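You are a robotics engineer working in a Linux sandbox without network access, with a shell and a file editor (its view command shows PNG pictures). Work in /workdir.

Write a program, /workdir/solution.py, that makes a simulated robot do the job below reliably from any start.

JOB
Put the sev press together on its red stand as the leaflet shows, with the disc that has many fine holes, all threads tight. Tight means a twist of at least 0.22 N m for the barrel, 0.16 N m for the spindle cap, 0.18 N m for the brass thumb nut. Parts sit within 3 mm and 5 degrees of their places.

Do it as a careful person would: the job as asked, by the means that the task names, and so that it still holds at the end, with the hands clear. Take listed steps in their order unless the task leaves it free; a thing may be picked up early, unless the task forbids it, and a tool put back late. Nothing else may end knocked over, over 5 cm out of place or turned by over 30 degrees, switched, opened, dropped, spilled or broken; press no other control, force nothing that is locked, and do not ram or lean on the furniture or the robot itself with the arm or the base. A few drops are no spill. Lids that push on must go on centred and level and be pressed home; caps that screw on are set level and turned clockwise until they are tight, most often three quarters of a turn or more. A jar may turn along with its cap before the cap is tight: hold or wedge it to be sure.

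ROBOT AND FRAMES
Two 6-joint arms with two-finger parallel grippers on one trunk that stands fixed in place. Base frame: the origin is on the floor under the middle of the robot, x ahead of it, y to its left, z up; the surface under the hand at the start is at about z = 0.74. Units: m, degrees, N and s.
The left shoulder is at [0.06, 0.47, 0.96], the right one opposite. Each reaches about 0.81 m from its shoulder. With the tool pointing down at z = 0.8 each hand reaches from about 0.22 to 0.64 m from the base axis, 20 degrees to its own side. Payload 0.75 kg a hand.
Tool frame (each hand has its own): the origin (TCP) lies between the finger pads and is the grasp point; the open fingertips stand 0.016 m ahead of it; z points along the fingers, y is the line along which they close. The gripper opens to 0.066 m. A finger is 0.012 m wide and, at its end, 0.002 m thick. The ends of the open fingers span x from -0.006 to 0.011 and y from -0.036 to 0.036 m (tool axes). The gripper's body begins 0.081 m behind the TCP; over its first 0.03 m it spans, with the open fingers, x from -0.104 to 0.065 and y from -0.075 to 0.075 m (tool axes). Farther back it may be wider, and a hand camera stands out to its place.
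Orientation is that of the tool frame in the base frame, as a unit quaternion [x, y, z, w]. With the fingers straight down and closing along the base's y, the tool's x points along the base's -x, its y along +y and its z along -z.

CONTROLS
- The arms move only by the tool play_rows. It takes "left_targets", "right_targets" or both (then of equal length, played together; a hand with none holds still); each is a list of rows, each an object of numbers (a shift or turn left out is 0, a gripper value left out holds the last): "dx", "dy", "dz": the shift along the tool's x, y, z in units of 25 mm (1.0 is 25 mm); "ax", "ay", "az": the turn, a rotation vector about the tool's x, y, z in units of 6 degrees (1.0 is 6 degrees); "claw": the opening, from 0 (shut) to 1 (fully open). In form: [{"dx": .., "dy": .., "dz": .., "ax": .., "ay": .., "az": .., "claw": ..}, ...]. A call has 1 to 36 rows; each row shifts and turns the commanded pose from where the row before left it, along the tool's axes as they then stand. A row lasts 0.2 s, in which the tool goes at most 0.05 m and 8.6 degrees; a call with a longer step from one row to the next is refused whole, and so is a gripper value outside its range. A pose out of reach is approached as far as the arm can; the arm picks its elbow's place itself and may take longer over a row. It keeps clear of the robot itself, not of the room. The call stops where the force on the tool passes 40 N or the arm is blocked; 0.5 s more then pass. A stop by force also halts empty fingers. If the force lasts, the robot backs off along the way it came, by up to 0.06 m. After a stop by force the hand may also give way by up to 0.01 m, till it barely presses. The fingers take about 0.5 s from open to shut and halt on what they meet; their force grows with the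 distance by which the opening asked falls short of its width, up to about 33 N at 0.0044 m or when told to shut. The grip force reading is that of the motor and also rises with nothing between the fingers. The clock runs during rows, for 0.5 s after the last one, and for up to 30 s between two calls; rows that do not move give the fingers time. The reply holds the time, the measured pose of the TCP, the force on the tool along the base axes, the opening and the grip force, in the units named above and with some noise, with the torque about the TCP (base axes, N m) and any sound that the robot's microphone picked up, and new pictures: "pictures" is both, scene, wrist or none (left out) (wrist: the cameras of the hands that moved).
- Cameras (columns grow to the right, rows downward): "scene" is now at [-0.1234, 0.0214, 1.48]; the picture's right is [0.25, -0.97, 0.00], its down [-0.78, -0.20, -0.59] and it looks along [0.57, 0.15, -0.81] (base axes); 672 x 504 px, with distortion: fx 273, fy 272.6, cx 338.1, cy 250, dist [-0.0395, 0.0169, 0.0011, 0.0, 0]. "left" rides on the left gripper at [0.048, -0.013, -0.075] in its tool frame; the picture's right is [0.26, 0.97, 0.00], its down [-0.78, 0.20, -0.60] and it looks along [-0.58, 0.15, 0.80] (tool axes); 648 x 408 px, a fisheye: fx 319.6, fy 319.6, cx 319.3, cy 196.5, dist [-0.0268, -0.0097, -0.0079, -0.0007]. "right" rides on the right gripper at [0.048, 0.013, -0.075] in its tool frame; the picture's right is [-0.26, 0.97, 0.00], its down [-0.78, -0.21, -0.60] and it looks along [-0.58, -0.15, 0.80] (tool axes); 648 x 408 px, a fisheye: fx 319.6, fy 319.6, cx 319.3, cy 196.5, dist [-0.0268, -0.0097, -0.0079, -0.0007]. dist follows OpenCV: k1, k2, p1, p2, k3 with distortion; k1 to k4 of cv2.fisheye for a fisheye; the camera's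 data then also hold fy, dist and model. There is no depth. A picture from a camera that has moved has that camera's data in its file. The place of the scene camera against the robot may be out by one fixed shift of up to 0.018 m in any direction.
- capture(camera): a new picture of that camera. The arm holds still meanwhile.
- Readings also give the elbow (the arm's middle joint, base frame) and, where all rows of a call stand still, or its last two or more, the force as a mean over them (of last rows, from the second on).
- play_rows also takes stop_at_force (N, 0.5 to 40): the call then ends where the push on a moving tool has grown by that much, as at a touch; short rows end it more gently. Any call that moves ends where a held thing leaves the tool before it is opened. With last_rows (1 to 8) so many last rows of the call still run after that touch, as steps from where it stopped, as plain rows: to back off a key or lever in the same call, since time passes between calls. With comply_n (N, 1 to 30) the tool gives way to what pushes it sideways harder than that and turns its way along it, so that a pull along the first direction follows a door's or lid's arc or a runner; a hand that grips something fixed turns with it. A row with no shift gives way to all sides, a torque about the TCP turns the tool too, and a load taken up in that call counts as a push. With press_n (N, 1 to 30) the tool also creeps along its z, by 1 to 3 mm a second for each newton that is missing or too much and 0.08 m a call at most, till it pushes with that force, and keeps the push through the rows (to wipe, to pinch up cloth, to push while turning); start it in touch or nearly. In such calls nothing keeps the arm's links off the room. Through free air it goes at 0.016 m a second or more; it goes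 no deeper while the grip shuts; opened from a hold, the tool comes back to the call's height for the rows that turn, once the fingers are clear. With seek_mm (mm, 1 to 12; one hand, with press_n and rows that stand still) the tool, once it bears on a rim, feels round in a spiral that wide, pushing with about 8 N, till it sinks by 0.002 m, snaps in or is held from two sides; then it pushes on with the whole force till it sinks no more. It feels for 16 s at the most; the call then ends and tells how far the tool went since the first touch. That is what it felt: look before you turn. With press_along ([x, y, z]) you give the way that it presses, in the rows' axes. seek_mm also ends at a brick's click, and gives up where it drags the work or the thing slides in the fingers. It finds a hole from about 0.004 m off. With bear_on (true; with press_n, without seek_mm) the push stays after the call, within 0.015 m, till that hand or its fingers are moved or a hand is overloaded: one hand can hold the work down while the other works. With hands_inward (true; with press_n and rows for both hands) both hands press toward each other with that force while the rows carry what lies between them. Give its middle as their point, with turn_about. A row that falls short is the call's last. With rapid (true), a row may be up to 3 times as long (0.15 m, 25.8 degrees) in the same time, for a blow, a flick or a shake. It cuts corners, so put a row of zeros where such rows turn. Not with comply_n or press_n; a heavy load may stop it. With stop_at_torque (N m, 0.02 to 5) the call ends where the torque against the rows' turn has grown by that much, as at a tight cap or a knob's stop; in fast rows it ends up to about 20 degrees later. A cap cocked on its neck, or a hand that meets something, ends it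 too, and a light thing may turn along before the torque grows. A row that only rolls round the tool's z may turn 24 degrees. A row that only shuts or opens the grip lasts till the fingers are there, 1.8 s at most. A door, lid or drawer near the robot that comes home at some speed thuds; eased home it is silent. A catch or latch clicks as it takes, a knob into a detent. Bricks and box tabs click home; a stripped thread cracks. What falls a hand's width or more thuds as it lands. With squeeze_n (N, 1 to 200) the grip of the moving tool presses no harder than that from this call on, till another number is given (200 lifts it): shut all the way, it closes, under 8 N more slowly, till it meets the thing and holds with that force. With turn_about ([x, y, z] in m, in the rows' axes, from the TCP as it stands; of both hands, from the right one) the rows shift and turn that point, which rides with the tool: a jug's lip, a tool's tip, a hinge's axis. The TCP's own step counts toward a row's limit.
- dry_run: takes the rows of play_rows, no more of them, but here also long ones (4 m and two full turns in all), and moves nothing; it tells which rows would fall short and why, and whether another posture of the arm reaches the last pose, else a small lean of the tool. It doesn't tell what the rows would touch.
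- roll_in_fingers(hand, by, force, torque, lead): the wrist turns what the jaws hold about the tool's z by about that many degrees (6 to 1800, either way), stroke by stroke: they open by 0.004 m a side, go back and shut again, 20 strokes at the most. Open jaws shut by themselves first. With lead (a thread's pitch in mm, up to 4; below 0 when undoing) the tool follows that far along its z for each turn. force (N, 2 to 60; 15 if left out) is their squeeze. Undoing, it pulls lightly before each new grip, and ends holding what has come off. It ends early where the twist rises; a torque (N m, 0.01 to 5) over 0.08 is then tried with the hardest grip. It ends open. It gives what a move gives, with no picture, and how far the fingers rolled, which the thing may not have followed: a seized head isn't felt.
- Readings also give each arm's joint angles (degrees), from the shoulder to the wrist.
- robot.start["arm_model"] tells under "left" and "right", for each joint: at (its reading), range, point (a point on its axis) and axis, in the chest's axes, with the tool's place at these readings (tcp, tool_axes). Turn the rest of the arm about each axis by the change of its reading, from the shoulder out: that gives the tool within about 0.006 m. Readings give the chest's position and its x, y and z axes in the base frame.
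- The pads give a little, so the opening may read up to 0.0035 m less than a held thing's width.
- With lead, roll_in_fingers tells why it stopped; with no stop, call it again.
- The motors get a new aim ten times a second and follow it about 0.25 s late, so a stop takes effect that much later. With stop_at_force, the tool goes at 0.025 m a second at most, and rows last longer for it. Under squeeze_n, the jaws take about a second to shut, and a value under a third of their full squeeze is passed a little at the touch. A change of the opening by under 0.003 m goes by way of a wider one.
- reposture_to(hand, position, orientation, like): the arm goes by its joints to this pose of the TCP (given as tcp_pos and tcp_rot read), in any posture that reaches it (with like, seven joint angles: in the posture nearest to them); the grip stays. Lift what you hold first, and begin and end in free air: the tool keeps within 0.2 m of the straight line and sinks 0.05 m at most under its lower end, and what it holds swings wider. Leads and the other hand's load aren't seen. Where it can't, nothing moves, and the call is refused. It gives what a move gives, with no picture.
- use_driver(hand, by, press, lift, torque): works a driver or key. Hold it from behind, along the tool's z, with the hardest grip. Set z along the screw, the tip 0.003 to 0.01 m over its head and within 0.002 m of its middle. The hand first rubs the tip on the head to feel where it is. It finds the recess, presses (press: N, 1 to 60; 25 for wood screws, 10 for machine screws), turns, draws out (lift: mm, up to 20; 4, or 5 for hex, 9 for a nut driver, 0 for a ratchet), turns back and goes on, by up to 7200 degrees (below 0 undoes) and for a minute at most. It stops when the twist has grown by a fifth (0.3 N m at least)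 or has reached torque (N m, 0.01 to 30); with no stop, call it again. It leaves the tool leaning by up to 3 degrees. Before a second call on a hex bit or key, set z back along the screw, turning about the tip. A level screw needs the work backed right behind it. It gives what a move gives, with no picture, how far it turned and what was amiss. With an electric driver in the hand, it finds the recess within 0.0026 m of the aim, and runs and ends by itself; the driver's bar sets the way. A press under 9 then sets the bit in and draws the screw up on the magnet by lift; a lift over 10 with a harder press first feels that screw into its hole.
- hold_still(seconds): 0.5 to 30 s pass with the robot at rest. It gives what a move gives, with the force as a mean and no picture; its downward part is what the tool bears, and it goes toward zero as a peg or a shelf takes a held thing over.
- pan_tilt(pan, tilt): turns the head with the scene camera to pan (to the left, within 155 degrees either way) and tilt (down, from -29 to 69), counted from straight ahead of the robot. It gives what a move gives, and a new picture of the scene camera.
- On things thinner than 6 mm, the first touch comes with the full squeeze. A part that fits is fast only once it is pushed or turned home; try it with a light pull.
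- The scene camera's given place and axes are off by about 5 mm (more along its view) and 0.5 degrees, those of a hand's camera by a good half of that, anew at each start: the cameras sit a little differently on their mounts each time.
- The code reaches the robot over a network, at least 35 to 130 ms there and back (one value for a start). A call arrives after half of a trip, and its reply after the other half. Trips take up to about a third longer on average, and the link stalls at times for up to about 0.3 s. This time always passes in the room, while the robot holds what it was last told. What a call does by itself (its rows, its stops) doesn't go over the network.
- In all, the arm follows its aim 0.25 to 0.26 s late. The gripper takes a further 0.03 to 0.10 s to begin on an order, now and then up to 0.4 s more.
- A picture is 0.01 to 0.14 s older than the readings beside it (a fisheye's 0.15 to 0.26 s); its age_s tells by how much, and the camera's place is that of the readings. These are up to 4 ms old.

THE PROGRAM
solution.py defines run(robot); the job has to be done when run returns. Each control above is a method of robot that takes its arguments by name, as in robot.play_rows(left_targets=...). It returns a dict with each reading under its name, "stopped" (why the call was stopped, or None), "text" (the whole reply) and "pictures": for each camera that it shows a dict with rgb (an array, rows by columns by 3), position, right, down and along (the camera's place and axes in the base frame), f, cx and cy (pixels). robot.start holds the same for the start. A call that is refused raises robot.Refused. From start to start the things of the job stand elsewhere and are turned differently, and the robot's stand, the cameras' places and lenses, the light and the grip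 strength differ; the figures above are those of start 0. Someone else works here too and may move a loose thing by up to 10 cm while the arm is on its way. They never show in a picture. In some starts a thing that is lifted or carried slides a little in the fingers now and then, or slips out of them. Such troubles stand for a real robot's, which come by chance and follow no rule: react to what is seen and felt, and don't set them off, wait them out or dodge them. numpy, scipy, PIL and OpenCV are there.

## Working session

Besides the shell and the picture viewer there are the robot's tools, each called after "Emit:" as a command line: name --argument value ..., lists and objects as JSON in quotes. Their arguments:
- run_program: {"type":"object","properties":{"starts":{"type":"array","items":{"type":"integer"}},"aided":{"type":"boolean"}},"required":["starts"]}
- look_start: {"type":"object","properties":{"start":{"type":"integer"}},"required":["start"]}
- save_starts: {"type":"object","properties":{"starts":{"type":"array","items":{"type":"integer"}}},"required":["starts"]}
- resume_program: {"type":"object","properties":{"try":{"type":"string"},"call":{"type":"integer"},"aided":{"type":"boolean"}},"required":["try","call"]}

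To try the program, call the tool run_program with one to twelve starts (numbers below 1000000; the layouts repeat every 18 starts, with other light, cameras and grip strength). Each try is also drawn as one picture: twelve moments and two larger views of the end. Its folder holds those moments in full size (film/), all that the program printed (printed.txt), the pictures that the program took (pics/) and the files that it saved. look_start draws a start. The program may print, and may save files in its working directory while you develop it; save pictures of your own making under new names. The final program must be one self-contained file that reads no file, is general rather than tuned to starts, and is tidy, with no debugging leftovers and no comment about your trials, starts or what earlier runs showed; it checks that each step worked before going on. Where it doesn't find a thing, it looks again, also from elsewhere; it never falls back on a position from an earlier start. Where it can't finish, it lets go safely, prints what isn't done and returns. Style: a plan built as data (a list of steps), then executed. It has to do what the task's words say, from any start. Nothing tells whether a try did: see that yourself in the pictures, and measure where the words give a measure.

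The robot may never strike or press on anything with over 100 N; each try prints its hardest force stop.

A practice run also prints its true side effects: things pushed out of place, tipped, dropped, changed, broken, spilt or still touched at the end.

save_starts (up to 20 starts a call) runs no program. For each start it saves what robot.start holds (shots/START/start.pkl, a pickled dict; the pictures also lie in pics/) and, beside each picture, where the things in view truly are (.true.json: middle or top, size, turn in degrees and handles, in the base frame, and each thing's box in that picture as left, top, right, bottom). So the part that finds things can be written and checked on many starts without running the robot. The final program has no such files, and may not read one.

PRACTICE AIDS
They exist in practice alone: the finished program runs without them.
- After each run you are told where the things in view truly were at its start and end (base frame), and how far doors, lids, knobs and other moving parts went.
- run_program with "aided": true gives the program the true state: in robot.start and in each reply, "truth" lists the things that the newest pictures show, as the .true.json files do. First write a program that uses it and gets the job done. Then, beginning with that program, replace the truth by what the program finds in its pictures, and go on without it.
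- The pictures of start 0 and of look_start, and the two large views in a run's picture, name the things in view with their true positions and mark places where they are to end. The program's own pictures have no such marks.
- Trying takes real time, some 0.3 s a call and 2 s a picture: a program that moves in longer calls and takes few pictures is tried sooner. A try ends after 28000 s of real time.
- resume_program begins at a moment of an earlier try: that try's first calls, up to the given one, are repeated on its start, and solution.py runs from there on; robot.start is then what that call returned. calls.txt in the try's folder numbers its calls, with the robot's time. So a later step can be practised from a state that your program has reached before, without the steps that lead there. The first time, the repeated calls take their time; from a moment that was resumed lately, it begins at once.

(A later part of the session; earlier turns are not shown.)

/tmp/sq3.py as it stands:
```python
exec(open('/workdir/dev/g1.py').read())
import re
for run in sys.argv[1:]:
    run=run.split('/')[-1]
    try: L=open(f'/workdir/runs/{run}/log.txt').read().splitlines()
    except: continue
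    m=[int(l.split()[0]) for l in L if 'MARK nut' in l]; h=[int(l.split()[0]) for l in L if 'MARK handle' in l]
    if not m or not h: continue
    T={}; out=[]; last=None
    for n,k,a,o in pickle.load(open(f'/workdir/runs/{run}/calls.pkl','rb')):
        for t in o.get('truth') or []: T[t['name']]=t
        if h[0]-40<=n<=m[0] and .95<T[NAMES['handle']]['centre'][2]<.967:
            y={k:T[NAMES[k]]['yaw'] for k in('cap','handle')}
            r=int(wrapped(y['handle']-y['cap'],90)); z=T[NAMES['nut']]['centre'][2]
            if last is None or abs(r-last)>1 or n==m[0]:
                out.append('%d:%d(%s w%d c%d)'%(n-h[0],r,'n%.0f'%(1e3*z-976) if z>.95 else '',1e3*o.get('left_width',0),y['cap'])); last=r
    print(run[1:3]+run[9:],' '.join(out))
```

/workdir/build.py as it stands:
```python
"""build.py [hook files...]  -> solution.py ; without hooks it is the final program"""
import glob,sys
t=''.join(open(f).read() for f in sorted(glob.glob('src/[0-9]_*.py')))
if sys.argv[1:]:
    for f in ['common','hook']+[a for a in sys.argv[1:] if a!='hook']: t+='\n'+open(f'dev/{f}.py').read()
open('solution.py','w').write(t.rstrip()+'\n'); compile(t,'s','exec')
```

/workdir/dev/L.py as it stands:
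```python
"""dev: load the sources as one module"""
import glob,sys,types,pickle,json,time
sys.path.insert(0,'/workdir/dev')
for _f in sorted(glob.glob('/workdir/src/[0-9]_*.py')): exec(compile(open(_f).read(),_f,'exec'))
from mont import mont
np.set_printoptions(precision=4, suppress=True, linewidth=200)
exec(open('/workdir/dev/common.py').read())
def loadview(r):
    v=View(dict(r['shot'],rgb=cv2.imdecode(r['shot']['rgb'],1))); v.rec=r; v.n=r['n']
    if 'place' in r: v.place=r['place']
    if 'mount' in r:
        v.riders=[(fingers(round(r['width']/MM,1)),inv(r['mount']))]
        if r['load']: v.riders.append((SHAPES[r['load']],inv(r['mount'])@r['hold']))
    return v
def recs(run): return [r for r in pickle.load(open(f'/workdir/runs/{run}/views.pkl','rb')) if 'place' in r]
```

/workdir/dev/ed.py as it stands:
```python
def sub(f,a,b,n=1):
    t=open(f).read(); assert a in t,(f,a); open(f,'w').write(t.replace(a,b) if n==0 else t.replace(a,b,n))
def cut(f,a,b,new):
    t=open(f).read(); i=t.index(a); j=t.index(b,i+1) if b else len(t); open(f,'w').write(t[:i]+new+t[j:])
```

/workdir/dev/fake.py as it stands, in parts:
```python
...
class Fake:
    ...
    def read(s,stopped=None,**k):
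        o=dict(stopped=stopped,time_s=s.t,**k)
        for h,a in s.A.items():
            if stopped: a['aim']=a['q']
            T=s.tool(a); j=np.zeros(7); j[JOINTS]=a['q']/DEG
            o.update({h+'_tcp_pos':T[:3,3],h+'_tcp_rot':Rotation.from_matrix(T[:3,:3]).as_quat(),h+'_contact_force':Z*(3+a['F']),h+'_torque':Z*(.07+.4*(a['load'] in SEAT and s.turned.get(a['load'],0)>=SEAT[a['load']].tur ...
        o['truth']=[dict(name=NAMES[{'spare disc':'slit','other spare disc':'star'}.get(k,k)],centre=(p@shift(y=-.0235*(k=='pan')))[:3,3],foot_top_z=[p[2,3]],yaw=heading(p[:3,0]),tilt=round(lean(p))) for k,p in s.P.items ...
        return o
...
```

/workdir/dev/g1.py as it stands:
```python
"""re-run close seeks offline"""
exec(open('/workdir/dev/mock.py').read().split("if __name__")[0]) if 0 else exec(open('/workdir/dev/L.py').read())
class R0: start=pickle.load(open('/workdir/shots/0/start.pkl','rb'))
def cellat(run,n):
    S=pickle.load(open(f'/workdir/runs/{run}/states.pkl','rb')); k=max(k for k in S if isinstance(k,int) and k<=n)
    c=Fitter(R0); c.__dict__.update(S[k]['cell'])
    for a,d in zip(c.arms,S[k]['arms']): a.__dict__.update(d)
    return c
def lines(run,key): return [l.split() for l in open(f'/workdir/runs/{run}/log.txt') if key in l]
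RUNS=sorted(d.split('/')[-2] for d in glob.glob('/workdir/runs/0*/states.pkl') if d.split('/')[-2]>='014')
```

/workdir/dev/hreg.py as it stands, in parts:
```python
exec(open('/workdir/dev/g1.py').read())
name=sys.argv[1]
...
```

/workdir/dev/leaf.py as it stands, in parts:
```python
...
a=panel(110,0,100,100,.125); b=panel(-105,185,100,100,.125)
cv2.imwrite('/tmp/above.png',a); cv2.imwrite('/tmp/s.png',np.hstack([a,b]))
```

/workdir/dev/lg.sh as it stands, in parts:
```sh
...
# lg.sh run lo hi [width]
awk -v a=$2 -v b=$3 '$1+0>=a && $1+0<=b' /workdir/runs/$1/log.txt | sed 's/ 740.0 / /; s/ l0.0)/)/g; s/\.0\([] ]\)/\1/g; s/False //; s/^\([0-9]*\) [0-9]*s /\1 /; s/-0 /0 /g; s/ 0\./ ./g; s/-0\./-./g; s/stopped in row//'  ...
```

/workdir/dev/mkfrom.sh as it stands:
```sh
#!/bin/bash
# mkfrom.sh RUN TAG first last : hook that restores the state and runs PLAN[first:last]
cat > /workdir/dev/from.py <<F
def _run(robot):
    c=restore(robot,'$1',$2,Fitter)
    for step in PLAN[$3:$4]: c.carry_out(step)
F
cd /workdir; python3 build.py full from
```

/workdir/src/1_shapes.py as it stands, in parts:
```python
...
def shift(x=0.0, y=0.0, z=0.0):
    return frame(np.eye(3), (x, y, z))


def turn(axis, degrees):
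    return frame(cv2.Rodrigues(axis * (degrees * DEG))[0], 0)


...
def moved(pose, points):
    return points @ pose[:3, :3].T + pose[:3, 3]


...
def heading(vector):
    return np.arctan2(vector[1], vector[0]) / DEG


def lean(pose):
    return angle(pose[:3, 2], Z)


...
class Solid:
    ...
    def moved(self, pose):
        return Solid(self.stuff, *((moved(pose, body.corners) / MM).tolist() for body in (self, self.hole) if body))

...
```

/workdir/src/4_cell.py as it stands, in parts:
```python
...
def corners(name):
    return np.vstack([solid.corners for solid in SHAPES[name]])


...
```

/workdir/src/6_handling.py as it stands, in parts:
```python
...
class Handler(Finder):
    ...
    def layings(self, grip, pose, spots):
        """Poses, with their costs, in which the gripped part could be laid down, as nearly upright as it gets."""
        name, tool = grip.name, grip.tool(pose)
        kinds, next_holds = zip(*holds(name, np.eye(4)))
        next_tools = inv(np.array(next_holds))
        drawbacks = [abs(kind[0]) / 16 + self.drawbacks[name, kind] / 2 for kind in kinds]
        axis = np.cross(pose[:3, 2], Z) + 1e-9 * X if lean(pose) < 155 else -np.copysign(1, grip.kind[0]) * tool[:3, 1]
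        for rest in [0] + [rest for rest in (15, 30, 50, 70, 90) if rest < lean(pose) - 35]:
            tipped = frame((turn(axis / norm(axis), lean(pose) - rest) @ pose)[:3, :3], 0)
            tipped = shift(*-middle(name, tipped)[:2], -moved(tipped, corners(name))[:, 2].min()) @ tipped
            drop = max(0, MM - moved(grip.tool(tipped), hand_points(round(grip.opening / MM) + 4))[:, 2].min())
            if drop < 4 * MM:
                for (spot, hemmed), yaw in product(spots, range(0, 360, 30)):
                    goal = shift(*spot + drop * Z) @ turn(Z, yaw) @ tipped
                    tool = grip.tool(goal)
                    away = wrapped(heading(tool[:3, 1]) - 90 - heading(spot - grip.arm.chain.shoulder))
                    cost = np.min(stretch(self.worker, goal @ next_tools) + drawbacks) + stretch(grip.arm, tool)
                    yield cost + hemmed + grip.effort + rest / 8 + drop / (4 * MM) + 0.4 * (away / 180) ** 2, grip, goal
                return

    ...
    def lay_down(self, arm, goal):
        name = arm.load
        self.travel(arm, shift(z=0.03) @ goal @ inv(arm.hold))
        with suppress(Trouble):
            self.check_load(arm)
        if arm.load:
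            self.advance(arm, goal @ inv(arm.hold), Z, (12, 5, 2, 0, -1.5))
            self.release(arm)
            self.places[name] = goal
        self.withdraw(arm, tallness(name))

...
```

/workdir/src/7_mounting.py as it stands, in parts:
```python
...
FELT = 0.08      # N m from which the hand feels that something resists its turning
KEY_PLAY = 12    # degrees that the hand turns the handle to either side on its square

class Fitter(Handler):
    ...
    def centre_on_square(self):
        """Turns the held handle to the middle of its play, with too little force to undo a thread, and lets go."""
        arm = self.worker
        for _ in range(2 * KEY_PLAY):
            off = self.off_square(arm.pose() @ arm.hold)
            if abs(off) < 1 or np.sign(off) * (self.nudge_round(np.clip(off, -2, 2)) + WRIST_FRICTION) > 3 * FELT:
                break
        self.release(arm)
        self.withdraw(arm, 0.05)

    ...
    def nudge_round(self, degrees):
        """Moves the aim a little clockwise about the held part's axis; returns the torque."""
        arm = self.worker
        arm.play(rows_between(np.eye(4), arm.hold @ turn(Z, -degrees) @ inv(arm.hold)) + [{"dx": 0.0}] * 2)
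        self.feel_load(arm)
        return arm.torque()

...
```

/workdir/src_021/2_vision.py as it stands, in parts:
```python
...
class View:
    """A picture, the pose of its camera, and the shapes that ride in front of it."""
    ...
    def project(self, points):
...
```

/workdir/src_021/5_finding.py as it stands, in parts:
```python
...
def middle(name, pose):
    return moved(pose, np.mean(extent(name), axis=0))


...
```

```bash
cd /workdir && sed -i 's|abs(kind\[0\]) / 16 + self.drawbacks\[name, kind\] / 2|abs(kind[0]) / 12 + self.drawbacks[name, kind] / 3|' src/6_handling.py; export OPENBLAS_NUM_THREADS=1; python3 build.py; (python3 dev/mock.py 4 1 > /tmp/m1.txt &  python3 dev/mock.py 9 11 > /tmp/m2.txt; wait); cat /tmp/m1.txt /tmp/m2.txt | sed 's/,l0)/)/g; s/ | \(...\)[a-z]* /|\1 /g' | cut -c1-360; bash dev/mkfrom.sh 021_start71 "'cap'" 6 10
```

```text
4 42s |pan L-10/.1 >(.29,.04) R-20/.8 =2.4 w35,0|rin L-30/1.0 =.5|dis L-10/.1 =.4|bar L-20/.2 =3.8 120|pis R-20/.2 >(.32,.06) L-20/.2 =.3|cap R-10/.1 >(.32,.03) L-20/.2 =4.3 105|han L-40/1.3 =.9|nut R-10/.1 >(.32,-.00) L-30/.5 =5.0 90
1 46s |pan L10/.2 =3.1 w35,60|rin L-20/.9 =.2|dis L0/.0 =.0|bar R0/.0 >(.36,-.09) L-20/.6 =3.2 142|pis R-40/1.0 >(.50,.09) L-10/.2 =.0|cap R-10/.1 >(.36,-.11) L-20/1.2 =3.2 142|han R0/.0 >(.36,-.09) L-20/1.2 =.2|nut R0/.0 >(.36,-.09) L-20/1.1 =3.2 142
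9 52s |pan L0/.1 =1.9 w-35,0|rin L-40/1.3 >(.50,.40) L0/.0 =.0|dis L0/.0 =.0|bar R-20/.4 >(.38,-.02) L0/.9 =1.5 300|pis L-10/.8 =.0|cap R0/.0 >(.42,-.11) L-30/1.1 >(.50,.37) L0/.0 =1.5 300|han L-10/.1 =.1|nut R10/.1 >(.32,-.03) L0/.4 =1.5 300
11 52s |pan L0/.3 =1.5 w0,0|rin L-10/.1 =.2|dis L-10/.1 =.2|bar R-30/.4 >(.33,.13) L-20/.2 =3.3 135|pis R0/.0 >(.42,-.09) L-30/.8 =.4|cap R0/.0 >(.42,-.11) L-30/1.0 =4.0 112|han R0/.1 >(.42,-.09) L40/1.4 =1.0|nut L-10/.1 >(.48,.30) L-30/.6 =4.3 105
```

Emit:
resume_program --try "021_start71" --call 590 --aided true

```text
start 71: the program ran to its end; ended at 1836 s after 354 calls; force stops 0; side effects: none; picture: runs/023_start71/film.png
truly, at the start (base frame, m): press stand middle [0.444, 0.196, 0.776], turned 92.0 degrees; catch pan middle [0.496, 0.431, 0.755], turned 178.0 degrees; six-sided ring middle [0.439, 0.0, 0.752], turned -90.0 degrees; fine-holed disc middle [0.389, 0.436, 0.759], turned -94.0 degrees; piston middle [0.469, 0.074, 0.756], turned -4.0 degrees; cross handle middle [0.34, -0.214, 0.75], turned -12.0 degrees; barrel middle [0.627, -0.129, 0.784], turned -168.0 degrees; spindle cap middle [0.509, -0.255, 0.784], turned -4.0 degrees; brass thumb nut middle [0.352, -0.08, 0.753], turned -61.0 degrees; grey tray middle [0.439, -0.075, 0.748], turned -90.0 degrees; slit disc middle [0.384, 0.358, 0.759], turned -94.0 degrees
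truly, at the end (base frame, m): press stand middle [0.444, 0.197, 0.776], turned 92.0 degrees; catch pan middle [0.469, 0.198, 0.759], turned 92.0 degrees; six-sided ring middle [0.444, 0.197, 0.814], turned -31.0 degrees; cross handle middle [0.444, 0.197, 0.963], turned 162.0 degrees; barrel middle [0.444, 0.197, 0.856], turned -118.0 degrees; spindle cap middle [0.444, 0.197, 0.932], turned -18.0 degrees; brass thumb nut middle [0.444, 0.197, 0.976], turned 62.0 degrees; folded yellow t-shirt middle [0.483, -0.559, 0.77], turned -89.0 degrees; folded yellow t-shirt middle [0.487, -0.555, 0.75], turned -91.0 degrees; slit disc middle [0.384, 0.358, 0.759], turned -94.0 degrees; leaflet middle [0.707, 0.166, 0.873], turned -88.0 degrees; grey tray middle [0.419, -0.013, 0.748], turned -84.0 degrees; green tray middle [0.461, 0.43, 0.749], turned -94.0 degrees; star disc middle [0.395, 0.514, 0.759], turned -94.0 degrees
42 Trouble: the handle lies where no hand can move it from; trying again.
```

```bash
cd /workdir; grep -E "FEEL|CENTRED|SQUARE|WOUND|MARK|PRINT|PICK|LAY|MEASURE|HOOKERR|END|seek handle" runs/023_start71/log.txt | cut -c1-260
```

```text
5 1168s SQUARE (0.0 0.0 149.0 y62.2 l0.0) (0.0 0.0 149.0 y-107.0 t0)
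10 1184s seek handle 2 1 0.75/68 (-414.1 120.9 10.0 y75.4 l90.0) true (-407.1 118.3 0.0 y-104.0 t90)
10 1184s PICK right handle tilt (0, 0) eff 0.04 open 22 (336.7 -219.9 749.8 y167.5 l90.0)
27 1208s LAY right handle (451.6 -50.1 749.8 y-162.5 l50.0)
42 1236s seek handle 2 1 0.62/46 (-252.9 -1.9 8.3 y104.2 l50.0) true (-249.1 0.7 4.0 y-76.0 t180)
42 1236s PRINT Trouble: the handle lies where no hand can move it from; trying again.
52 1262s SQUARE (0.0 0.0 149.0 y74.2 l0.0) (0.0 0.0 149.0 y-107.0 t0)
56 1269s seek handle 2 1 0.76/75 (-249.0 -1.1 3.6 y-75.7 l0.0) true (-249.1 0.7 4.0 y-76.0 t180)
56 1269s PICK right handle tilt (-10, 0) eff 0.22 open 33 (452.0 -50.7 743.4 y16.3 l0.0)
74 1298s LAY right handle (390.0 0.0 744.0 y76.3 l0.0)
89 1326s seek handle 2 1 0.78/68 (-195.5 56.4 3.1 y-15.6 l0.0) true (-196.1 57.9 4.0 y-16.0 t180)
89 1326s PICK left handle tilt (-10, 0) eff 0.49 open 33 (392.6 0.6 742.9 y76.5 l0.0)
139 1383s FEEL 0:0 -1:-1 -2:-3 -0:-4 -0:-6 3:-7 4:-9 11:-10 30:-11 28:-11 cap (0.0 0.0 149.0 y73.9 l0.0) (0.0 0.0 149.0 y-107.0 t0)
149 1395s CENTRED 102 -2:-10 -6:-8 -5:-6 -6:-4 -10:-2 -8:0 -7:2 end 2 102
153 1403s MEASURE handle 0.82/197 (-0.2 0.2 215.9 y74.6 l0.0) true (0.0 0.0 216.0 y75.0 t180)
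153 1403s MARK handle
164 1448s PICK left nut tilt (0, 0) eff 0.58 open 40 (335.2 -31.9 743.9 y3.8 l0.0)
286 1727s MEASURE nut 0.76/39 (-0.3 -0.5 228.1 y145.0 l0.0) true (0.0 0.0 227.0 y115.0 t0)
286 1727s MARK nut
290 1743s MEASURE handle 0.69/163 (-0.1 0.2 215.3 y73.3 l0.0) true (0.0 0.0 216.0 y73.0 t180)
294 1755s MEASURE handle 0.75/164 (0.1 0.4 215.4 y73.2 l0.0) true (0.0 0.0 216.0 y73.0 t180)
294 1755s MARK handle
316 1792s WOUND nut 2159 0.14 l0 g32 dw-0.5 s92 9:95 10:94 13:94 15:94 11:94 7:93 14:93 13:92
337 1814s WOUND nut 2181 0.32 l0 g32 dw0.0 s92 16:92 10:92 20:91 22:89 22:89 25:88 26:87 26:86 27:85 27:84 32:83 23:83 31:82 27:81 36:81
347 1825s WOUND nut 2199 0.36 l0 g32 dw-0.2 s92 12:81 19:81 38:80 30:81 26:80 36:80
354 1836s MEASURE nut 0.76/41 (-0.7 -0.4 227.6 y-124.9 l0.0) true (0.0 0.0 227.0 y-30.0 t0)
354 1836s MARK nut
354 1836s END cpu 75 real 1459 {'hold_still': [1.0, 1.0], 'play_rows': [298.0, 557.0], 'capture': [55.0, 52.0]}
```

```bash
cd /workdir && cat > /tmp/crop.py <<'E'
exec(open('/workdir/dev/g1.py').read())
# crop.py name half RUN:n ...
name,half=sys.argv[1],int(sys.argv[2]); ims=[]
for a in sys.argv[3:]:
    run,ns=a.split(':'); R=recs(run)
    for n in map(int,ns.split(',')):
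        r=min((r for r in R if 'place' in r),key=lambda r:abs(r['n']-n))
        shot=dict(r['shot'],rgb=cv2.imdecode(r['shot']['rgb'],1)); v=View(shot); v.place=r['place']
        t=[t for t in r['truth'] if t['name']==NAMES[name]][0]
        u=v.project(np.array([t['centre']]))[0]
        im=cv2.getRectSubPix(shot['rgb'],(2*half,int(1.4*half)),(float(u[0]),float(u[1])))
        im=cv2.resize(im,(500,350),interpolation=cv2.INTER_CUBIC)[:,:,::-1].copy(); cv2.putText(im,'%s %d t%s'%(run,r['n'],t['tilt']),(5,18),0,.5,(0,255,0)); ims.append(im)
while len(ims)%2: ims.append(0*ims[0])
cv2.imwrite('/tmp/s.png',np.vstack([np.hstack(ims[i:i+2]) for i in range(0,len(ims),2)]))
E
export OPENBLAS_NUM_THREADS=1; grep "MEASURE handle" runs/021_start71/log.txt | head -1; python3 /tmp/crop.py handle 110 023_start71:151,153 021_start71:736,738
```

```text
738 1400s MEASURE handle 0.82/196 (0.0 0.1 215.9 y82.1 l0.0) true (0.0 0.0 216.0 y-98.0 t0)
```

View /tmp/s.png

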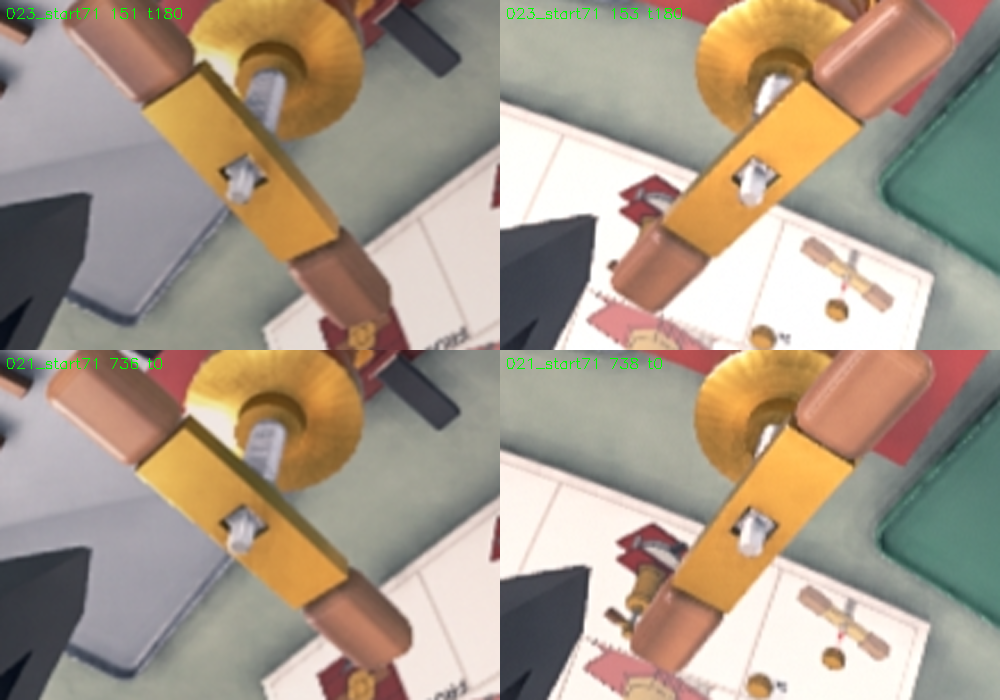

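```bash
cd /workdir && cat > /tmp/e4.py <<'E'
exec(open('/workdir/dev/ed.py').read())
A,C,H,M,P=['src/%s.py'%n for n in('3_arm','4_cell','6_handling','7_mounting','8_plan')]
sub(M,"KEY_PLAY = 12    # degrees that the hand turns the handle to either side on its square","KEY_PLAY = 11    # degrees that the handle turns to either side on its square")
sub(M,"            if abs(off) < 1 or np.sign(off) * (self.nudge_round(np.clip(off, -2, 2))","            if abs(off) < 1 or np.sign(off) * (self.nudge_round(np.clip(0.7 * off, -2, 2))")
sub(H,'''            self.places[name] = goal
''','''            upright = shift(*middle(name, goal)[:2], moved(goal, corners(name))[:, 2].min()) @ turn(Z, heading(goal[:3, 0]))
            self.places[name] = upright if 10 < lean(goal) < 80 else goal
''')
E
python3 /tmp/e4.py; python3 build.py full; cp -r src src_024
```

```text
(no output)
```

Emit:
run_program --starts '[91,94,103,93,101,99,97]' --aided true

```text
start 91: the program ran to its end; ended at 2085 s after 1043 calls; force stops 0; side effects: none; picture: runs/024_start91/film.png
truly, at the start (base frame, m): press stand middle [0.341, 0.071, 0.776], turned -61.0 degrees; catch pan middle [0.436, 0.344, 0.755], turned 2.0 degrees; six-sided ring middle [0.367, -0.094, 0.752], turned 12.0 degrees; fine-holed disc middle [0.32, 0.31, 0.759], turned -88.0 degrees; piston middle [0.498, -0.323, 0.756], turned 160.0 degrees; cross handle middle [0.354, -0.185, 0.751], turned 9.0 degrees; barrel middle [0.377, -0.351, 0.784], turned -34.0 degrees; spindle cap middle [0.563, -0.226, 0.784], turned -120.0 degrees; brass thumb nut middle [0.362, -0.26, 0.753], turned 77.0 degrees; grey tray middle [0.389, -0.175, 0.748], turned -90.0 degrees; slit disc middle [0.323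, 0.232, 0.759], turned -88.0 degrees; leaflet middle [0.636, 0.064, 0.873], turned -94.0 degrees; folded yellow t-shirt middle [0.433, -0.659, 0.77], turned -89.0 degrees; folded yellow t-shirt middle [0.437, -0.655, 0.75], turned -91.0 degrees; green tray middle [0.392, 0.312, 0.749], turned -88.0 degrees
truly, at the end (base frame, m): press stand middle [0.343, 0.071, 0.776], turned -60.0 degrees; catch pan middle [0.322, 0.06, 0.759], turned -60.0 degrees; six-sided ring middle [0.343, 0.071, 0.814], turned -3.0 degrees; cross handle middle [0.343, 0.071, 0.963], turned 101.0 degrees; barrel middle [0.343, 0.071, 0.856], turned 18.0 degrees; spindle cap middle [0.343, 0.071, 0.932], turned 11.0 degrees; brass thumb nut middle [0.343, 0.071, 0.976], turned 48.0 degrees; folded yellow t-shirt middle [0.433, -0.659, 0.77], turned -89.0 degrees; folded yellow t-shirt middle [0.437, -0.655, 0.75], turned -91.0 degrees; star disc middle [0.318, 0.388, 0.759], turned -88.0 degrees; green tray middle [0.392, 0.312, 0.749], turned -88.0 degrees; slit disc middle [0.323, 0.232, 0.759], turned -88.0 degrees; blue basket middle [0.664, -0.688, 0.757], turned 0.0 degrees
125 Trouble: the pan doesn't sit right; trying again.
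1040 The sev press is put together.

start 94: the program ran to its end; ended at 2400 s after 1426 calls; force stops 0; side effects: none; picture: runs/024_start94/film.png
truly, at the start (base frame, m): press stand middle [0.486, 0.062, 0.776], turned -2.0 degrees; catch pan middle [0.498, 0.328, 0.755], turned 91.0 degrees; six-sided ring middle [0.415, -0.087, 0.752], turned -89.0 degrees; fine-holed disc middle [0.358, 0.322, 0.759], turned -86.0 degrees; piston middle [0.58, -0.189, 0.756], turned -176.0 degrees; cross handle middle [0.316, -0.168, 0.757], turned 97.0 degrees; barrel middle [0.345, 0.118, 0.784], turned -176.0 degrees; spindle cap middle [0.434, -0.175, 0.788], turned -105.0 degrees; brass thumb nut middle [0.514, -0.352, 0.749], turned -157.0 degrees; grey tray middle [0.417, -0.161, 0.748], turned -89.0 degrees; slit disc middle [0.364, 0.244, 0.759], turned -86.0 degrees; green tray middle [0.43, 0.327, 0.749], turned -86.0 degrees; star disc middle [0.353, 0.4, 0.759], turned -86.0 degrees; leaflet middle [0.696, 0.089, 0.873], turned -93.0 degrees
truly, at the end (base frame, m): press stand middle [0.485, 0.064, 0.776], turned -6.0 degrees; catch pan middle [0.482, 0.04, 0.759], turned -5.0 degrees; six-sided ring middle [0.485, 0.064, 0.814], turned -129.0 degrees; cross handle middle [0.485, 0.065, 0.963], turned -66.0 degrees; barrel middle [0.485, 0.064, 0.856], turned -142.0 degrees; spindle cap middle [0.485, 0.064, 0.932], turned 24.0 degrees; brass thumb nut middle [0.485, 0.064, 0.976], turned -43.0 degrees; star disc middle [0.355, 0.402, 0.759], turned -86.0 degrees; folded yellow t-shirt middle [0.484, -0.659, 0.77], turned -89.0 degrees; folded yellow t-shirt middle [0.487, -0.655, 0.75], turned -91.0 degrees; green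 tray middle [0.432, 0.329, 0.749], turned -86.0 degrees; slit disc middle [0.365, 0.246, 0.759], turned -86.0 degrees
953 Trouble: the handle doesn't go in; trying again.
1423 The sev press is put together.

start 103: the program ran to its end; ended at 1850 s after 901 calls; force stops 0; side effects: none; picture: runs/024_start103/film.png
truly, at the start (base frame, m): press stand middle [0.373, 0.169, 0.776], turned 17.0 degrees; catch pan middle [0.489, 0.467, 0.755], turned 6.0 degrees; six-sided ring middle [0.439, 0.0, 0.752], turned -90.0 degrees; fine-holed disc middle [0.376, 0.425, 0.759], turned -84.0 degrees; piston middle [0.403, -0.156, 0.76], turned 155.0 degrees; cross handle middle [0.309, -0.075, 0.747], turned 85.0 degrees; barrel middle [0.438, -0.245, 0.784], turned -65.0 degrees; spindle cap middle [0.625, -0.13, 0.784], turned -96.0 degrees; brass thumb nut middle [0.507, 0.102, 0.749], turned 167.0 degrees; grey tray middle [0.439, -0.075, 0.748], turned -90.0 degrees; slit disc middle [0.384, 0.347, 0.759], turned -84.0 degrees; leaflet middle [0.704, 0.149, 0.873], turned -95.0 degrees; green tray middle [0.448, 0.432, 0.749], turned -84.0 degrees
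truly, at the end (base frame, m): press stand middle [0.459, 0.188, 0.776], turned 3.0 degrees; catch pan middle [0.461, 0.163, 0.759], turned 3.0 degrees; six-sided ring middle [0.459, 0.188, 0.814], turned -120.0 degrees; cross handle middle [0.46, 0.188, 0.963], turned -75.0 degrees; barrel middle [0.459, 0.188, 0.856], turned 130.0 degrees; spindle cap middle [0.459, 0.188, 0.932], turned 105.0 degrees; brass thumb nut middle [0.507, 0.102, 0.749], turned 167.0 degrees; grey tray middle [0.44, -0.076, 0.748], turned -90.0 degrees; folded yellow t-shirt middle [0.483, -0.559, 0.77], turned -89.0 degrees; folded yellow t-shirt middle [0.487, -0.555, 0.75], turned -91.0 degrees; slit disc middle [0.384, 0.347, 0.759], turned -84.0 degrees; leaflet middle [0.704, 0.149, 0.873], turned -95.0 degrees; green tray middle [0.448, 0.432, 0.749], turned -84.0 degrees; star disc middle [0.368, 0.502, 0.759], turned -84.0 degrees
120 Trouble: the left arm was stopped on its way: stopped in row 11 (left hand): the held thing left the tool; the commanded pose is now the measured one; trying again.
348 Trouble: the barrel slipped out of the fingers; trying again.
490 Trouble: the right arm was stopped on its way: stopped in row 10 (right hand): the held thing left the tool; the commanded pose is now the measured one; trying again.
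549 Trouble: the piston slipped out of the fingers; trying again.
880 Trouble: the nut lies where no hand can move it from; trying again.
890 Trouble: the nut lies where no hand can move it from; trying again.
901 Trouble: the nut lies where no hand can move it from; trying again.
arry_out
    print(f"Trouble: {trouble}; trying again.")
    ~~~~~^^^^^^^^^^^^^^^^^^^^^^^^^^^^^^^^^^^^^^
  File "solution.py", line 2180, in print
    if NP[a]>=3 or sum(NP.values())>8: raise KeyError('dev stop')
                                       ^^^^^^^^^^^^^^^^^^^^^^^^^^
KeyError: 'dev stop'

start 93: the program ran to its end; ended at 2243 s after 1159 calls; force stops 0; side effects: none; picture: runs/024_start93/film.png
truly, at the start (base frame, m): press stand middle [0.474, 0.069, 0.776], turned -131.0 degrees; catch pan middle [0.498, 0.362, 0.755], turned 37.0 degrees; six-sided ring middle [0.326, 0.102, 0.748], turned -83.0 degrees; fine-holed disc middle [0.376, 0.313, 0.759], turned -89.0 degrees; piston middle [0.619, -0.248, 0.756], turned 150.0 degrees; cross handle middle [0.402, -0.25, 0.751], turned -25.0 degrees; barrel middle [0.514, -0.11, 0.788], turned -90.0 degrees; spindle cap middle [0.352, -0.359, 0.784], turned -53.0 degrees; brass thumb nut middle [0.296, -0.009, 0.749], turned 144.0 degrees; slit disc middle [0.377, 0.235, 0.759], turned -89.0 degrees; green tray middle [0.448, 0.314, 0.749], turned -89.0 degrees; grey tray middle [0.439, -0.175, 0.748], turned -90.0 degrees; star disc middle [0.375, 0.391, 0.759], turned -89.0 degrees; leaflet middle [0.724, 0.034, 0.873], turned -97.0 degrees
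truly, at the end (base frame, m): press stand middle [0.47, 0.07, 0.776], turned -140.0 degrees; catch pan middle [0.456, 0.089, 0.759], turned -139.0 degrees; six-sided ring middle [0.47, 0.07, 0.814], turned -83.0 degrees; cross handle middle [0.47, 0.07, 0.963], turned 155.0 degrees; barrel middle [0.47, 0.07, 0.856], turned 12.0 degrees; spindle cap middle [0.47, 0.07, 0.932], turned 65.0 degrees; brass thumb nut middle [0.47, 0.07, 0.976], turned -138.0 degrees; folded yellow t-shirt middle [0.483, -0.659, 0.77], turned -89.0 degrees; star disc middle [0.375, 0.391, 0.759], turned -89.0 degrees; folded yellow t-shirt middle [0.487, -0.655, 0.75], turned -91.0 degrees; green tray middle [0.448, 0.314, 0.749], turned -89.0 degrees; slit disc middle [0.377, 0.235, 0.759], turned -89.0 degrees
116 Trouble: the pan doesn't sit right; trying again.
713 Trouble: the handle is no longer where it was; trying again.
1156 The sev press is put together.

start 101: the program ran to its end; ended at 2110 s after 1167 calls; force stops 0; side effects: none; picture: runs/024_start101/film.png
truly, at the start (base frame, m): press stand middle [0.478, 0.068, 0.776], turned -100.0 degrees; catch pan middle [0.508, 0.34, 0.755], turned 87.0 degrees; six-sided ring middle [0.328, 0.12, 0.748], turned 85.0 degrees; fine-holed disc middle [0.373, 0.333, 0.759], turned -95.0 degrees; piston middle [0.487, -0.249, 0.76], turned -9.0 degrees; cross handle middle [0.359, -0.303, 0.756], turned 100.0 degrees; barrel middle [0.59, -0.216, 0.784], turned 168.0 degrees; spindle cap middle [0.46, -0.347, 0.784], turned 174.0 degrees; brass thumb nut middle [0.326, -0.01, 0.749], turned 68.0 degrees; slit disc middle [0.366, 0.255, 0.759], turned -95.0 degrees; green tray middle [0.445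, 0.326, 0.749], turned -95.0 degrees; star disc middle [0.38, 0.411, 0.759], turned -95.0 degrees; grey tray middle [0.439, -0.175, 0.748], turned -90.0 degrees; leaflet middle [0.715, 0.093, 0.873], turned -88.0 degrees
truly, at the end (base frame, m): press stand middle [0.477, 0.067, 0.776], turned -102.0 degrees; catch pan middle [0.453, 0.073, 0.759], turned -102.0 degrees; six-sided ring middle [0.477, 0.067, 0.814], turned 135.0 degrees; cross handle middle [0.477, 0.067, 0.963], turned -30.0 degrees; barrel middle [0.477, 0.067, 0.856], turned -83.0 degrees; spindle cap middle [0.477, 0.067, 0.932], turned 160.0 degrees; brass thumb nut middle [0.477, 0.067, 0.976], turned 142.0 degrees; star disc middle [0.38, 0.411, 0.759], turned -95.0 degrees; folded yellow t-shirt middle [0.483, -0.659, 0.77], turned -89.0 degrees; folded yellow t-shirt middle [0.487, -0.655, 0.75], turned -91.0 degrees; green tray middle [0.445, 0.326, 0.749], turned -95.0 degrees; slit disc middle [0.366, 0.255, 0.759], turned -95.0 degrees
1164 The sev press is put together.

start 99: the program ran to its end; ended at 1857 s after 946 calls; force stops 1, the hardest at 40 N; side effects: none; picture: runs/024_start99/film.png
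truly, at the start (base frame, m): press stand middle [0.393, 0.104, 0.776], turned 178.0 degrees; catch pan middle [0.467, 0.367, 0.755], turned -174.0 degrees; six-sided ring middle [0.439, -0.1, 0.752], turned -90.0 degrees; fine-holed disc middle [0.364, 0.327, 0.759], turned -86.0 degrees; piston middle [0.513, 0.108, 0.756], turned -103.0 degrees; cross handle middle [0.306, -0.046, 0.747], turned 90.0 degrees; barrel middle [0.618, -0.194, 0.784], turned 99.0 degrees; spindle cap middle [0.543, -0.352, 0.784], turned -124.0 degrees; brass thumb nut middle [0.294, -0.257, 0.749], turned -159.0 degrees; slit disc middle [0.37, 0.25, 0.759], turned -86.0 degrees; grey tray middle [0.439, -0.175, 0.748], turned -90.0 degrees; green tray middle [0.436, 0.332, 0.749], turned -86.0 degrees; star disc middle [0.359, 0.405, 0.759], turned -86.0 degrees; leaflet middle [0.716, 0.129, 0.873], turned -96.0 degrees
truly, at the end (base frame, m): press stand middle [0.394, 0.104, 0.776], turned 178.0 degrees; catch pan middle [0.394, 0.128, 0.759], turned 178.0 degrees; six-sided ring middle [0.394, 0.104, 0.814], turned -65.0 degrees; cross handle middle [0.394, 0.104, 0.963], turned 106.0 degrees; barrel middle [0.394, 0.104, 0.856], turned 48.0 degrees; spindle cap middle [0.394, 0.104, 0.932], turned -164.0 degrees; brass thumb nut middle [0.394, 0.104, 0.976], turned -43.0 degrees; star disc middle [0.359, 0.405, 0.759], turned -86.0 degrees; folded yellow t-shirt middle [0.483, -0.659, 0.77], turned -89.0 degrees; folded yellow t-shirt middle [0.487, -0.655, 0.75], turned -91.0 degrees; green tray middle [0.436, 0.332, 0.749], turned -86.0 degrees; slit disc middle [0.369, 0.25, 0.759], turned -86.0 degrees
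274 Trouble: the left arm was stopped on its way: stopped in row 9 (left hand): the force on the tool passed its limit at 40 N (the readings are from after the stop); the commanded pose is now the measured one; trying again.
631 Trouble: the handle is no longer where it was; trying again.
943 The sev press is put together.

start 97: the program ran to its end; ended at 2088 s after 1044 calls; force stops 0; side effects: none; picture: runs/024_start97/film.png
truly, at the start (base frame, m): press stand middle [0.442, 0.215, 0.776], turned -85.0 degrees; catch pan middle [0.449, 0.532, 0.755], turned -171.0 degrees; six-sided ring middle [0.434, -0.052, 0.752], turned -17.0 degrees; fine-holed disc middle [0.329, 0.485, 0.759], turned -84.0 degrees; piston middle [0.331, -0.209, 0.756], turned -134.0 degrees; cross handle middle [0.353, -0.037, 0.751], turned 77.0 degrees; barrel middle [0.285, 0.212, 0.784], turned -152.0 degrees; spindle cap middle [0.547, -0.123, 0.784], turned -34.0 degrees; brass thumb nut middle [0.433, -0.195, 0.749], turned 28.0 degrees; grey tray middle [0.386, -0.019, 0.748], turned -91.0 degrees; slit disc middle [0.337, 0.407, 0.759], turned -84.0 degrees
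truly, at the end (base frame, m): press stand middle [0.443, 0.214, 0.776], turned -85.0 degrees; catch pan middle [0.418, 0.211, 0.759], turned -85.0 degrees; six-sided ring middle [0.443, 0.214, 0.814], turned 32.0 degrees; cross handle middle [0.443, 0.214, 0.963], turned 146.0 degrees; barrel middle [0.443, 0.214, 0.856], turned -2.0 degrees; spindle cap middle [0.443, 0.214, 0.932], turned 147.0 degrees; brass thumb nut middle [0.443, 0.214, 0.976], turned -31.0 degrees; star disc middle [0.32, 0.562, 0.759], turned -84.0 degrees; folded yellow t-shirt middle [0.433, -0.509, 0.77], turned -89.0 degrees; green tray middle [0.4, 0.492, 0.749], turned -84.0 degrees; folded yellow t-shirt middle [0.437, -0.505, 0.75], turned -91.0 degrees; slit disc middle [0.337, 0.407, 0.759], turned -84.0 degrees; blue basket middle [0.664, -0.538, 0.757], turned 0.0 degrees
113 Trouble: the pan slipped out of the fingers; trying again.
141 Trouble: the fingers missed the pan; trying again.
536 Trouble: the left arm was stopped on its way: stopped in row 6 (left hand): the held thing left the tool; the commanded pose is now the measured one; trying again.
704 Trouble: the handle slipped out of the fingers; trying again.
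1041 The sev press is put together.
```

```bash
cd /workdir; export OPENBLAS_NUM_THREADS=1; for s in 91 93 94 97 99 101 103; do echo == $s; grep -E "FEEL|CENTRED|HOOKERR|MEASURE handle" runs/024_start$s/log.txt | sed 's/^\([0-9]*\) [0-9]*s /\1 /; s/0\.0 //g' | cut -c1-230; done; python3 /tmp/sq3.py runs/024_* | cut -c1-300
```

```text
== 91
773 FEEL -13:1 -8:-1 -9:-2 -12:-4 -7:-5 -10:-7 -9:-8 -7:-10 11:-11 16:-10 27:-11 23:-11 cap (149.0 y71.8 l0.0) (-0.9 0.5 149.0 y72.0 t0)
782 CENTRED -7 -9:-10 -1:-9 -12:-7 -11:-5 -7:-3 -10:-1 end -1 -7
786 MEASURE handle 0.73/186 (0.5 0.8 216.1 y161.2 l0.0) true (216.0 y161.0 t0)
966 MEASURE handle 0.78/151 (-0.8 0.4 215.2 y163.2 l0.0) true (216.0 y163.0 t0)
970 MEASURE handle 0.74/148 (-0.5 0.4 214.7 y163.3 l0.0) true (216.0 y163.0 t0)
== 93
817 FEEL -9:8 -4:6 -4:5 -1:3 -1:2 -2:0 -4:-1 -6:-3 -4:-4 0:-6 3:-7 -3:-9 5:-10 24:-11 22:-11 cap (-149.0 y115.8 l0.0) (-0.8 0.6 148.0 y-154.0 t0)
826 CENTRED 53 1:-10 -5:-8 -5:-6 -3:-4 -5:-2 -4:-1 end -1 53
831 MEASURE handle 0.69/177 (0.1 0.5 216.0 y115.0 l0.0) true (-0.8 0.6 216.0 y-65.0 t0)
1043 MEASURE handle 0.70/136 (0.1 -0.2 215.7 y124.5 l0.0) true (216.0 y-55.0 t0)
1059 CENTRED 53 7:8 9:6 1:4 6:1 -3:0 end 0 53
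1063 MEASURE handle 0.75/161 (0.8 0.4 215.7 y116.3 l0.0) true (216.0 y-64.0 t0)
== 94
1018 FEEL 7:-8 6:-10 19:-11 17:-10 cap (--149.0 y123.1 l0.0) (149.0 y32.0 t0)
1027 CENTRED 166 4:-10 4:-8 2:-6 -1:-4 3:-2 1:-1 end -1 167
1031 MEASURE handle 0.71/175 (0.4 -0.2 215.8 y-58.2 l0.0) true (216.0 y-58.0 t0)
1302 MEASURE handle 0.69/151 (-1.1 0.3 215.6 y-58.3 l0.0) true (216.0 y-59.0 t0)
1306 MEASURE handle 0.70/146 (-0.8 0.1 215.3 y-58.3 l0.0) true (216.0 y-59.0 t0)
== 97
762 FEEL 7:0 4:-2 1:-3 1:-5 8:-6 6:-8 5:-9 17:-10 17:-10 cap (-149.0 y60.6 l0.0) (1.1 0.9 148.0 y-12t1)
771 CENTRED 155 -7:-10 -7:-8 -7:-6 -7:-4 -9:-2 -9:-1 end -1 156
775 MEASURE handle 0.81/195 (-0.1 0.8 216.3 y-119.8 l0.0) true (216.0 y-12t0)
935 MEASURE handle 0.76/162 (-0.3 -0.3 215.9 y-119.7 l0.0) true (-0.1 -1.0 216.0 y-12t0)
939 MEASURE handle 0.74/165 (-0.6 -0.5 216.5 y-119.5 l0.0) true (-0.1 -1.0 216.0 y-12t0)
== 99
706 FEEL 2:9 3:7 1:6 1:4 3:3 1:1 8:0 1:-2 7:-3 4:-5 7:-6 3:-8 4:-9 18:-10 15:-10 29:-10 25:-11 cap (-149.0 y-63.8 l0.0) (1.0 -1.0 149.0 y26.0 t0)
715 CENTRED 155 -13:-10 -12:-8 -13:-6 -15:-4 -10:-2 -9:0 end 0 155
719 MEASURE handle 0.83/189 (0.4 -0.5 216.4 y-64.7 l0.0) true (1.0 216.0 y-64.0 t0)
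872 MEASURE handle 0.79/152 (-0.3 0.3 214.9 y-64.3 l0.0) true (216.0 y-64.0 t0)
876 MEASURE handle 0.76/148 (--0.2 215.2 y-64.1 l0.0) true (216.0 y-64.0 t0)
== 101
824 FEEL 16:-9 2:-10 28:-10 16:-10 32:-11 34:-11 cap (149.0 y81.3 l0.0) (--149.0 y-98.0 t0)
833 CENTRED -118 10:-10 9:-8 5:-6 11:-5 5:-3 6:-1 end 0 -118
837 MEASURE handle 0.64/180 (-0.9 -0.4 216.2 y-98.2 l0.0) true (-1.0 -0.2 216.0 y82.0 t0)
1058 MEASURE handle 0.67/160 (-0.4 -0.3 215.8 y-88.7 l0.0) true (--216.0 y91.0 t0)
1077 CENTRED -118 3:8 3:7 12:5 5:3 9:-1 end -1 -117
1081 MEASURE handle 0.57/132 (-0.7 215.1 y-98.3 l0.0) true (--216.0 y82.0 t0)
== 103
863 FEEL 2:3 8:2 2:0 10:-1 9:-2 11:-4 9:-5 8:-6 9:-8 15:-10 17:-10 26:-11 cap (149.0 y11.9 l0.0) (149.0 y102.0 t0)
872 CENTRED -25 -8:-10 -6:-8 -13:-6 -10:-4 -12:-2 -14:0 end 0 -25
876 MEASURE handle 0.79/201 (0.4 0.1 216.2 y-78.1 l0.0) true (1.0 -0.1 216.0 y-78.0 t0)
24101 -32:-7( w18 c161) -18:-9( w18 c161) -14:-11( w18 c160) -11:-8( w18 c160) -10:-6( w18 c160) -8:-3( w18 c160) -7:-1( w18 c160) 87:3(n5 w39 c160) 120:5(n3 w38 c160) 141:3(n3 w24 c160) 145:6(n2 w38 c160) 181:9(n1 w38 c160) 217:9(n0 w0 c160)
2491 -29:1( w18 c14) -23:-1( w18 c14) -21:-4( w18 c14) -19:-7( w18 c14) -17:-10( w18 c14) -10:-7( w18 c12) -9:-5( w18 c12) -8:-3( w18 c12) -7:-1( w18 c12) 32:-5( w65 c12) 72:2(n7 w24 c12) 125:0(n4 w24 c12) 176:1(n0 w0 c12)
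2493 -34:9( w18 c66) -27:6( w18 c66) -25:3( w18 c66) -23:0( w18 c66) -21:-3( w18 c66) -19:-6( w18 c66) -17:-9( w18 c66) -15:-11( w18 c66) -12:-8( w18 c66) -11:-6( w18 c66) -10:-4( w18 c66) -9:-2( w18 c66) 75:1(n5 w38 c66) 118:5(n3 w38 c66) 155:7(n2 w38 c66) 173:9(n1 w38 c66) 208:9(n0 w0 c66)
2494 -21:-7( w18 c27) -15:-10( w18 c27) -11:-8( w18 c27) -10:-6( w18 c27) -9:-4( w18 c27) -8:-2( w18 c27) 107:0(n5 w39 c25) 153:-2(n3 w24 c26) 193:0(n2 w25 c25) 267:0(n0 w0 c25)
2497 -25:0( w18 c155) -20:-2( w18 c155) -18:-5( w18 c155) -16:-8( w18 c155) -14:-10( w18 c155) -11:-8( w18 c155) -10:-6( w18 c155) -9:-4( w18 c155) -8:-2( w18 c155) 71:0(n7 w24 c155) 156:0(n1 w0 c155)
2499 -34:10( w18 c-155) -28:7( w18 c-155) -26:4( w18 c-155) -24:1( w18 c-155) -22:-2( w18 c-155) -20:-5( w18 c-155) -18:-8( w18 c-155) -16:-10( w18 c-155) -11:-8( w18 c-156) -10:-6( w18 c-156) -9:-4( w18 c-156) -8:-2( w18 c-156) -7:0( w18 c-156) 149:0(n0 w0 c-156)
```

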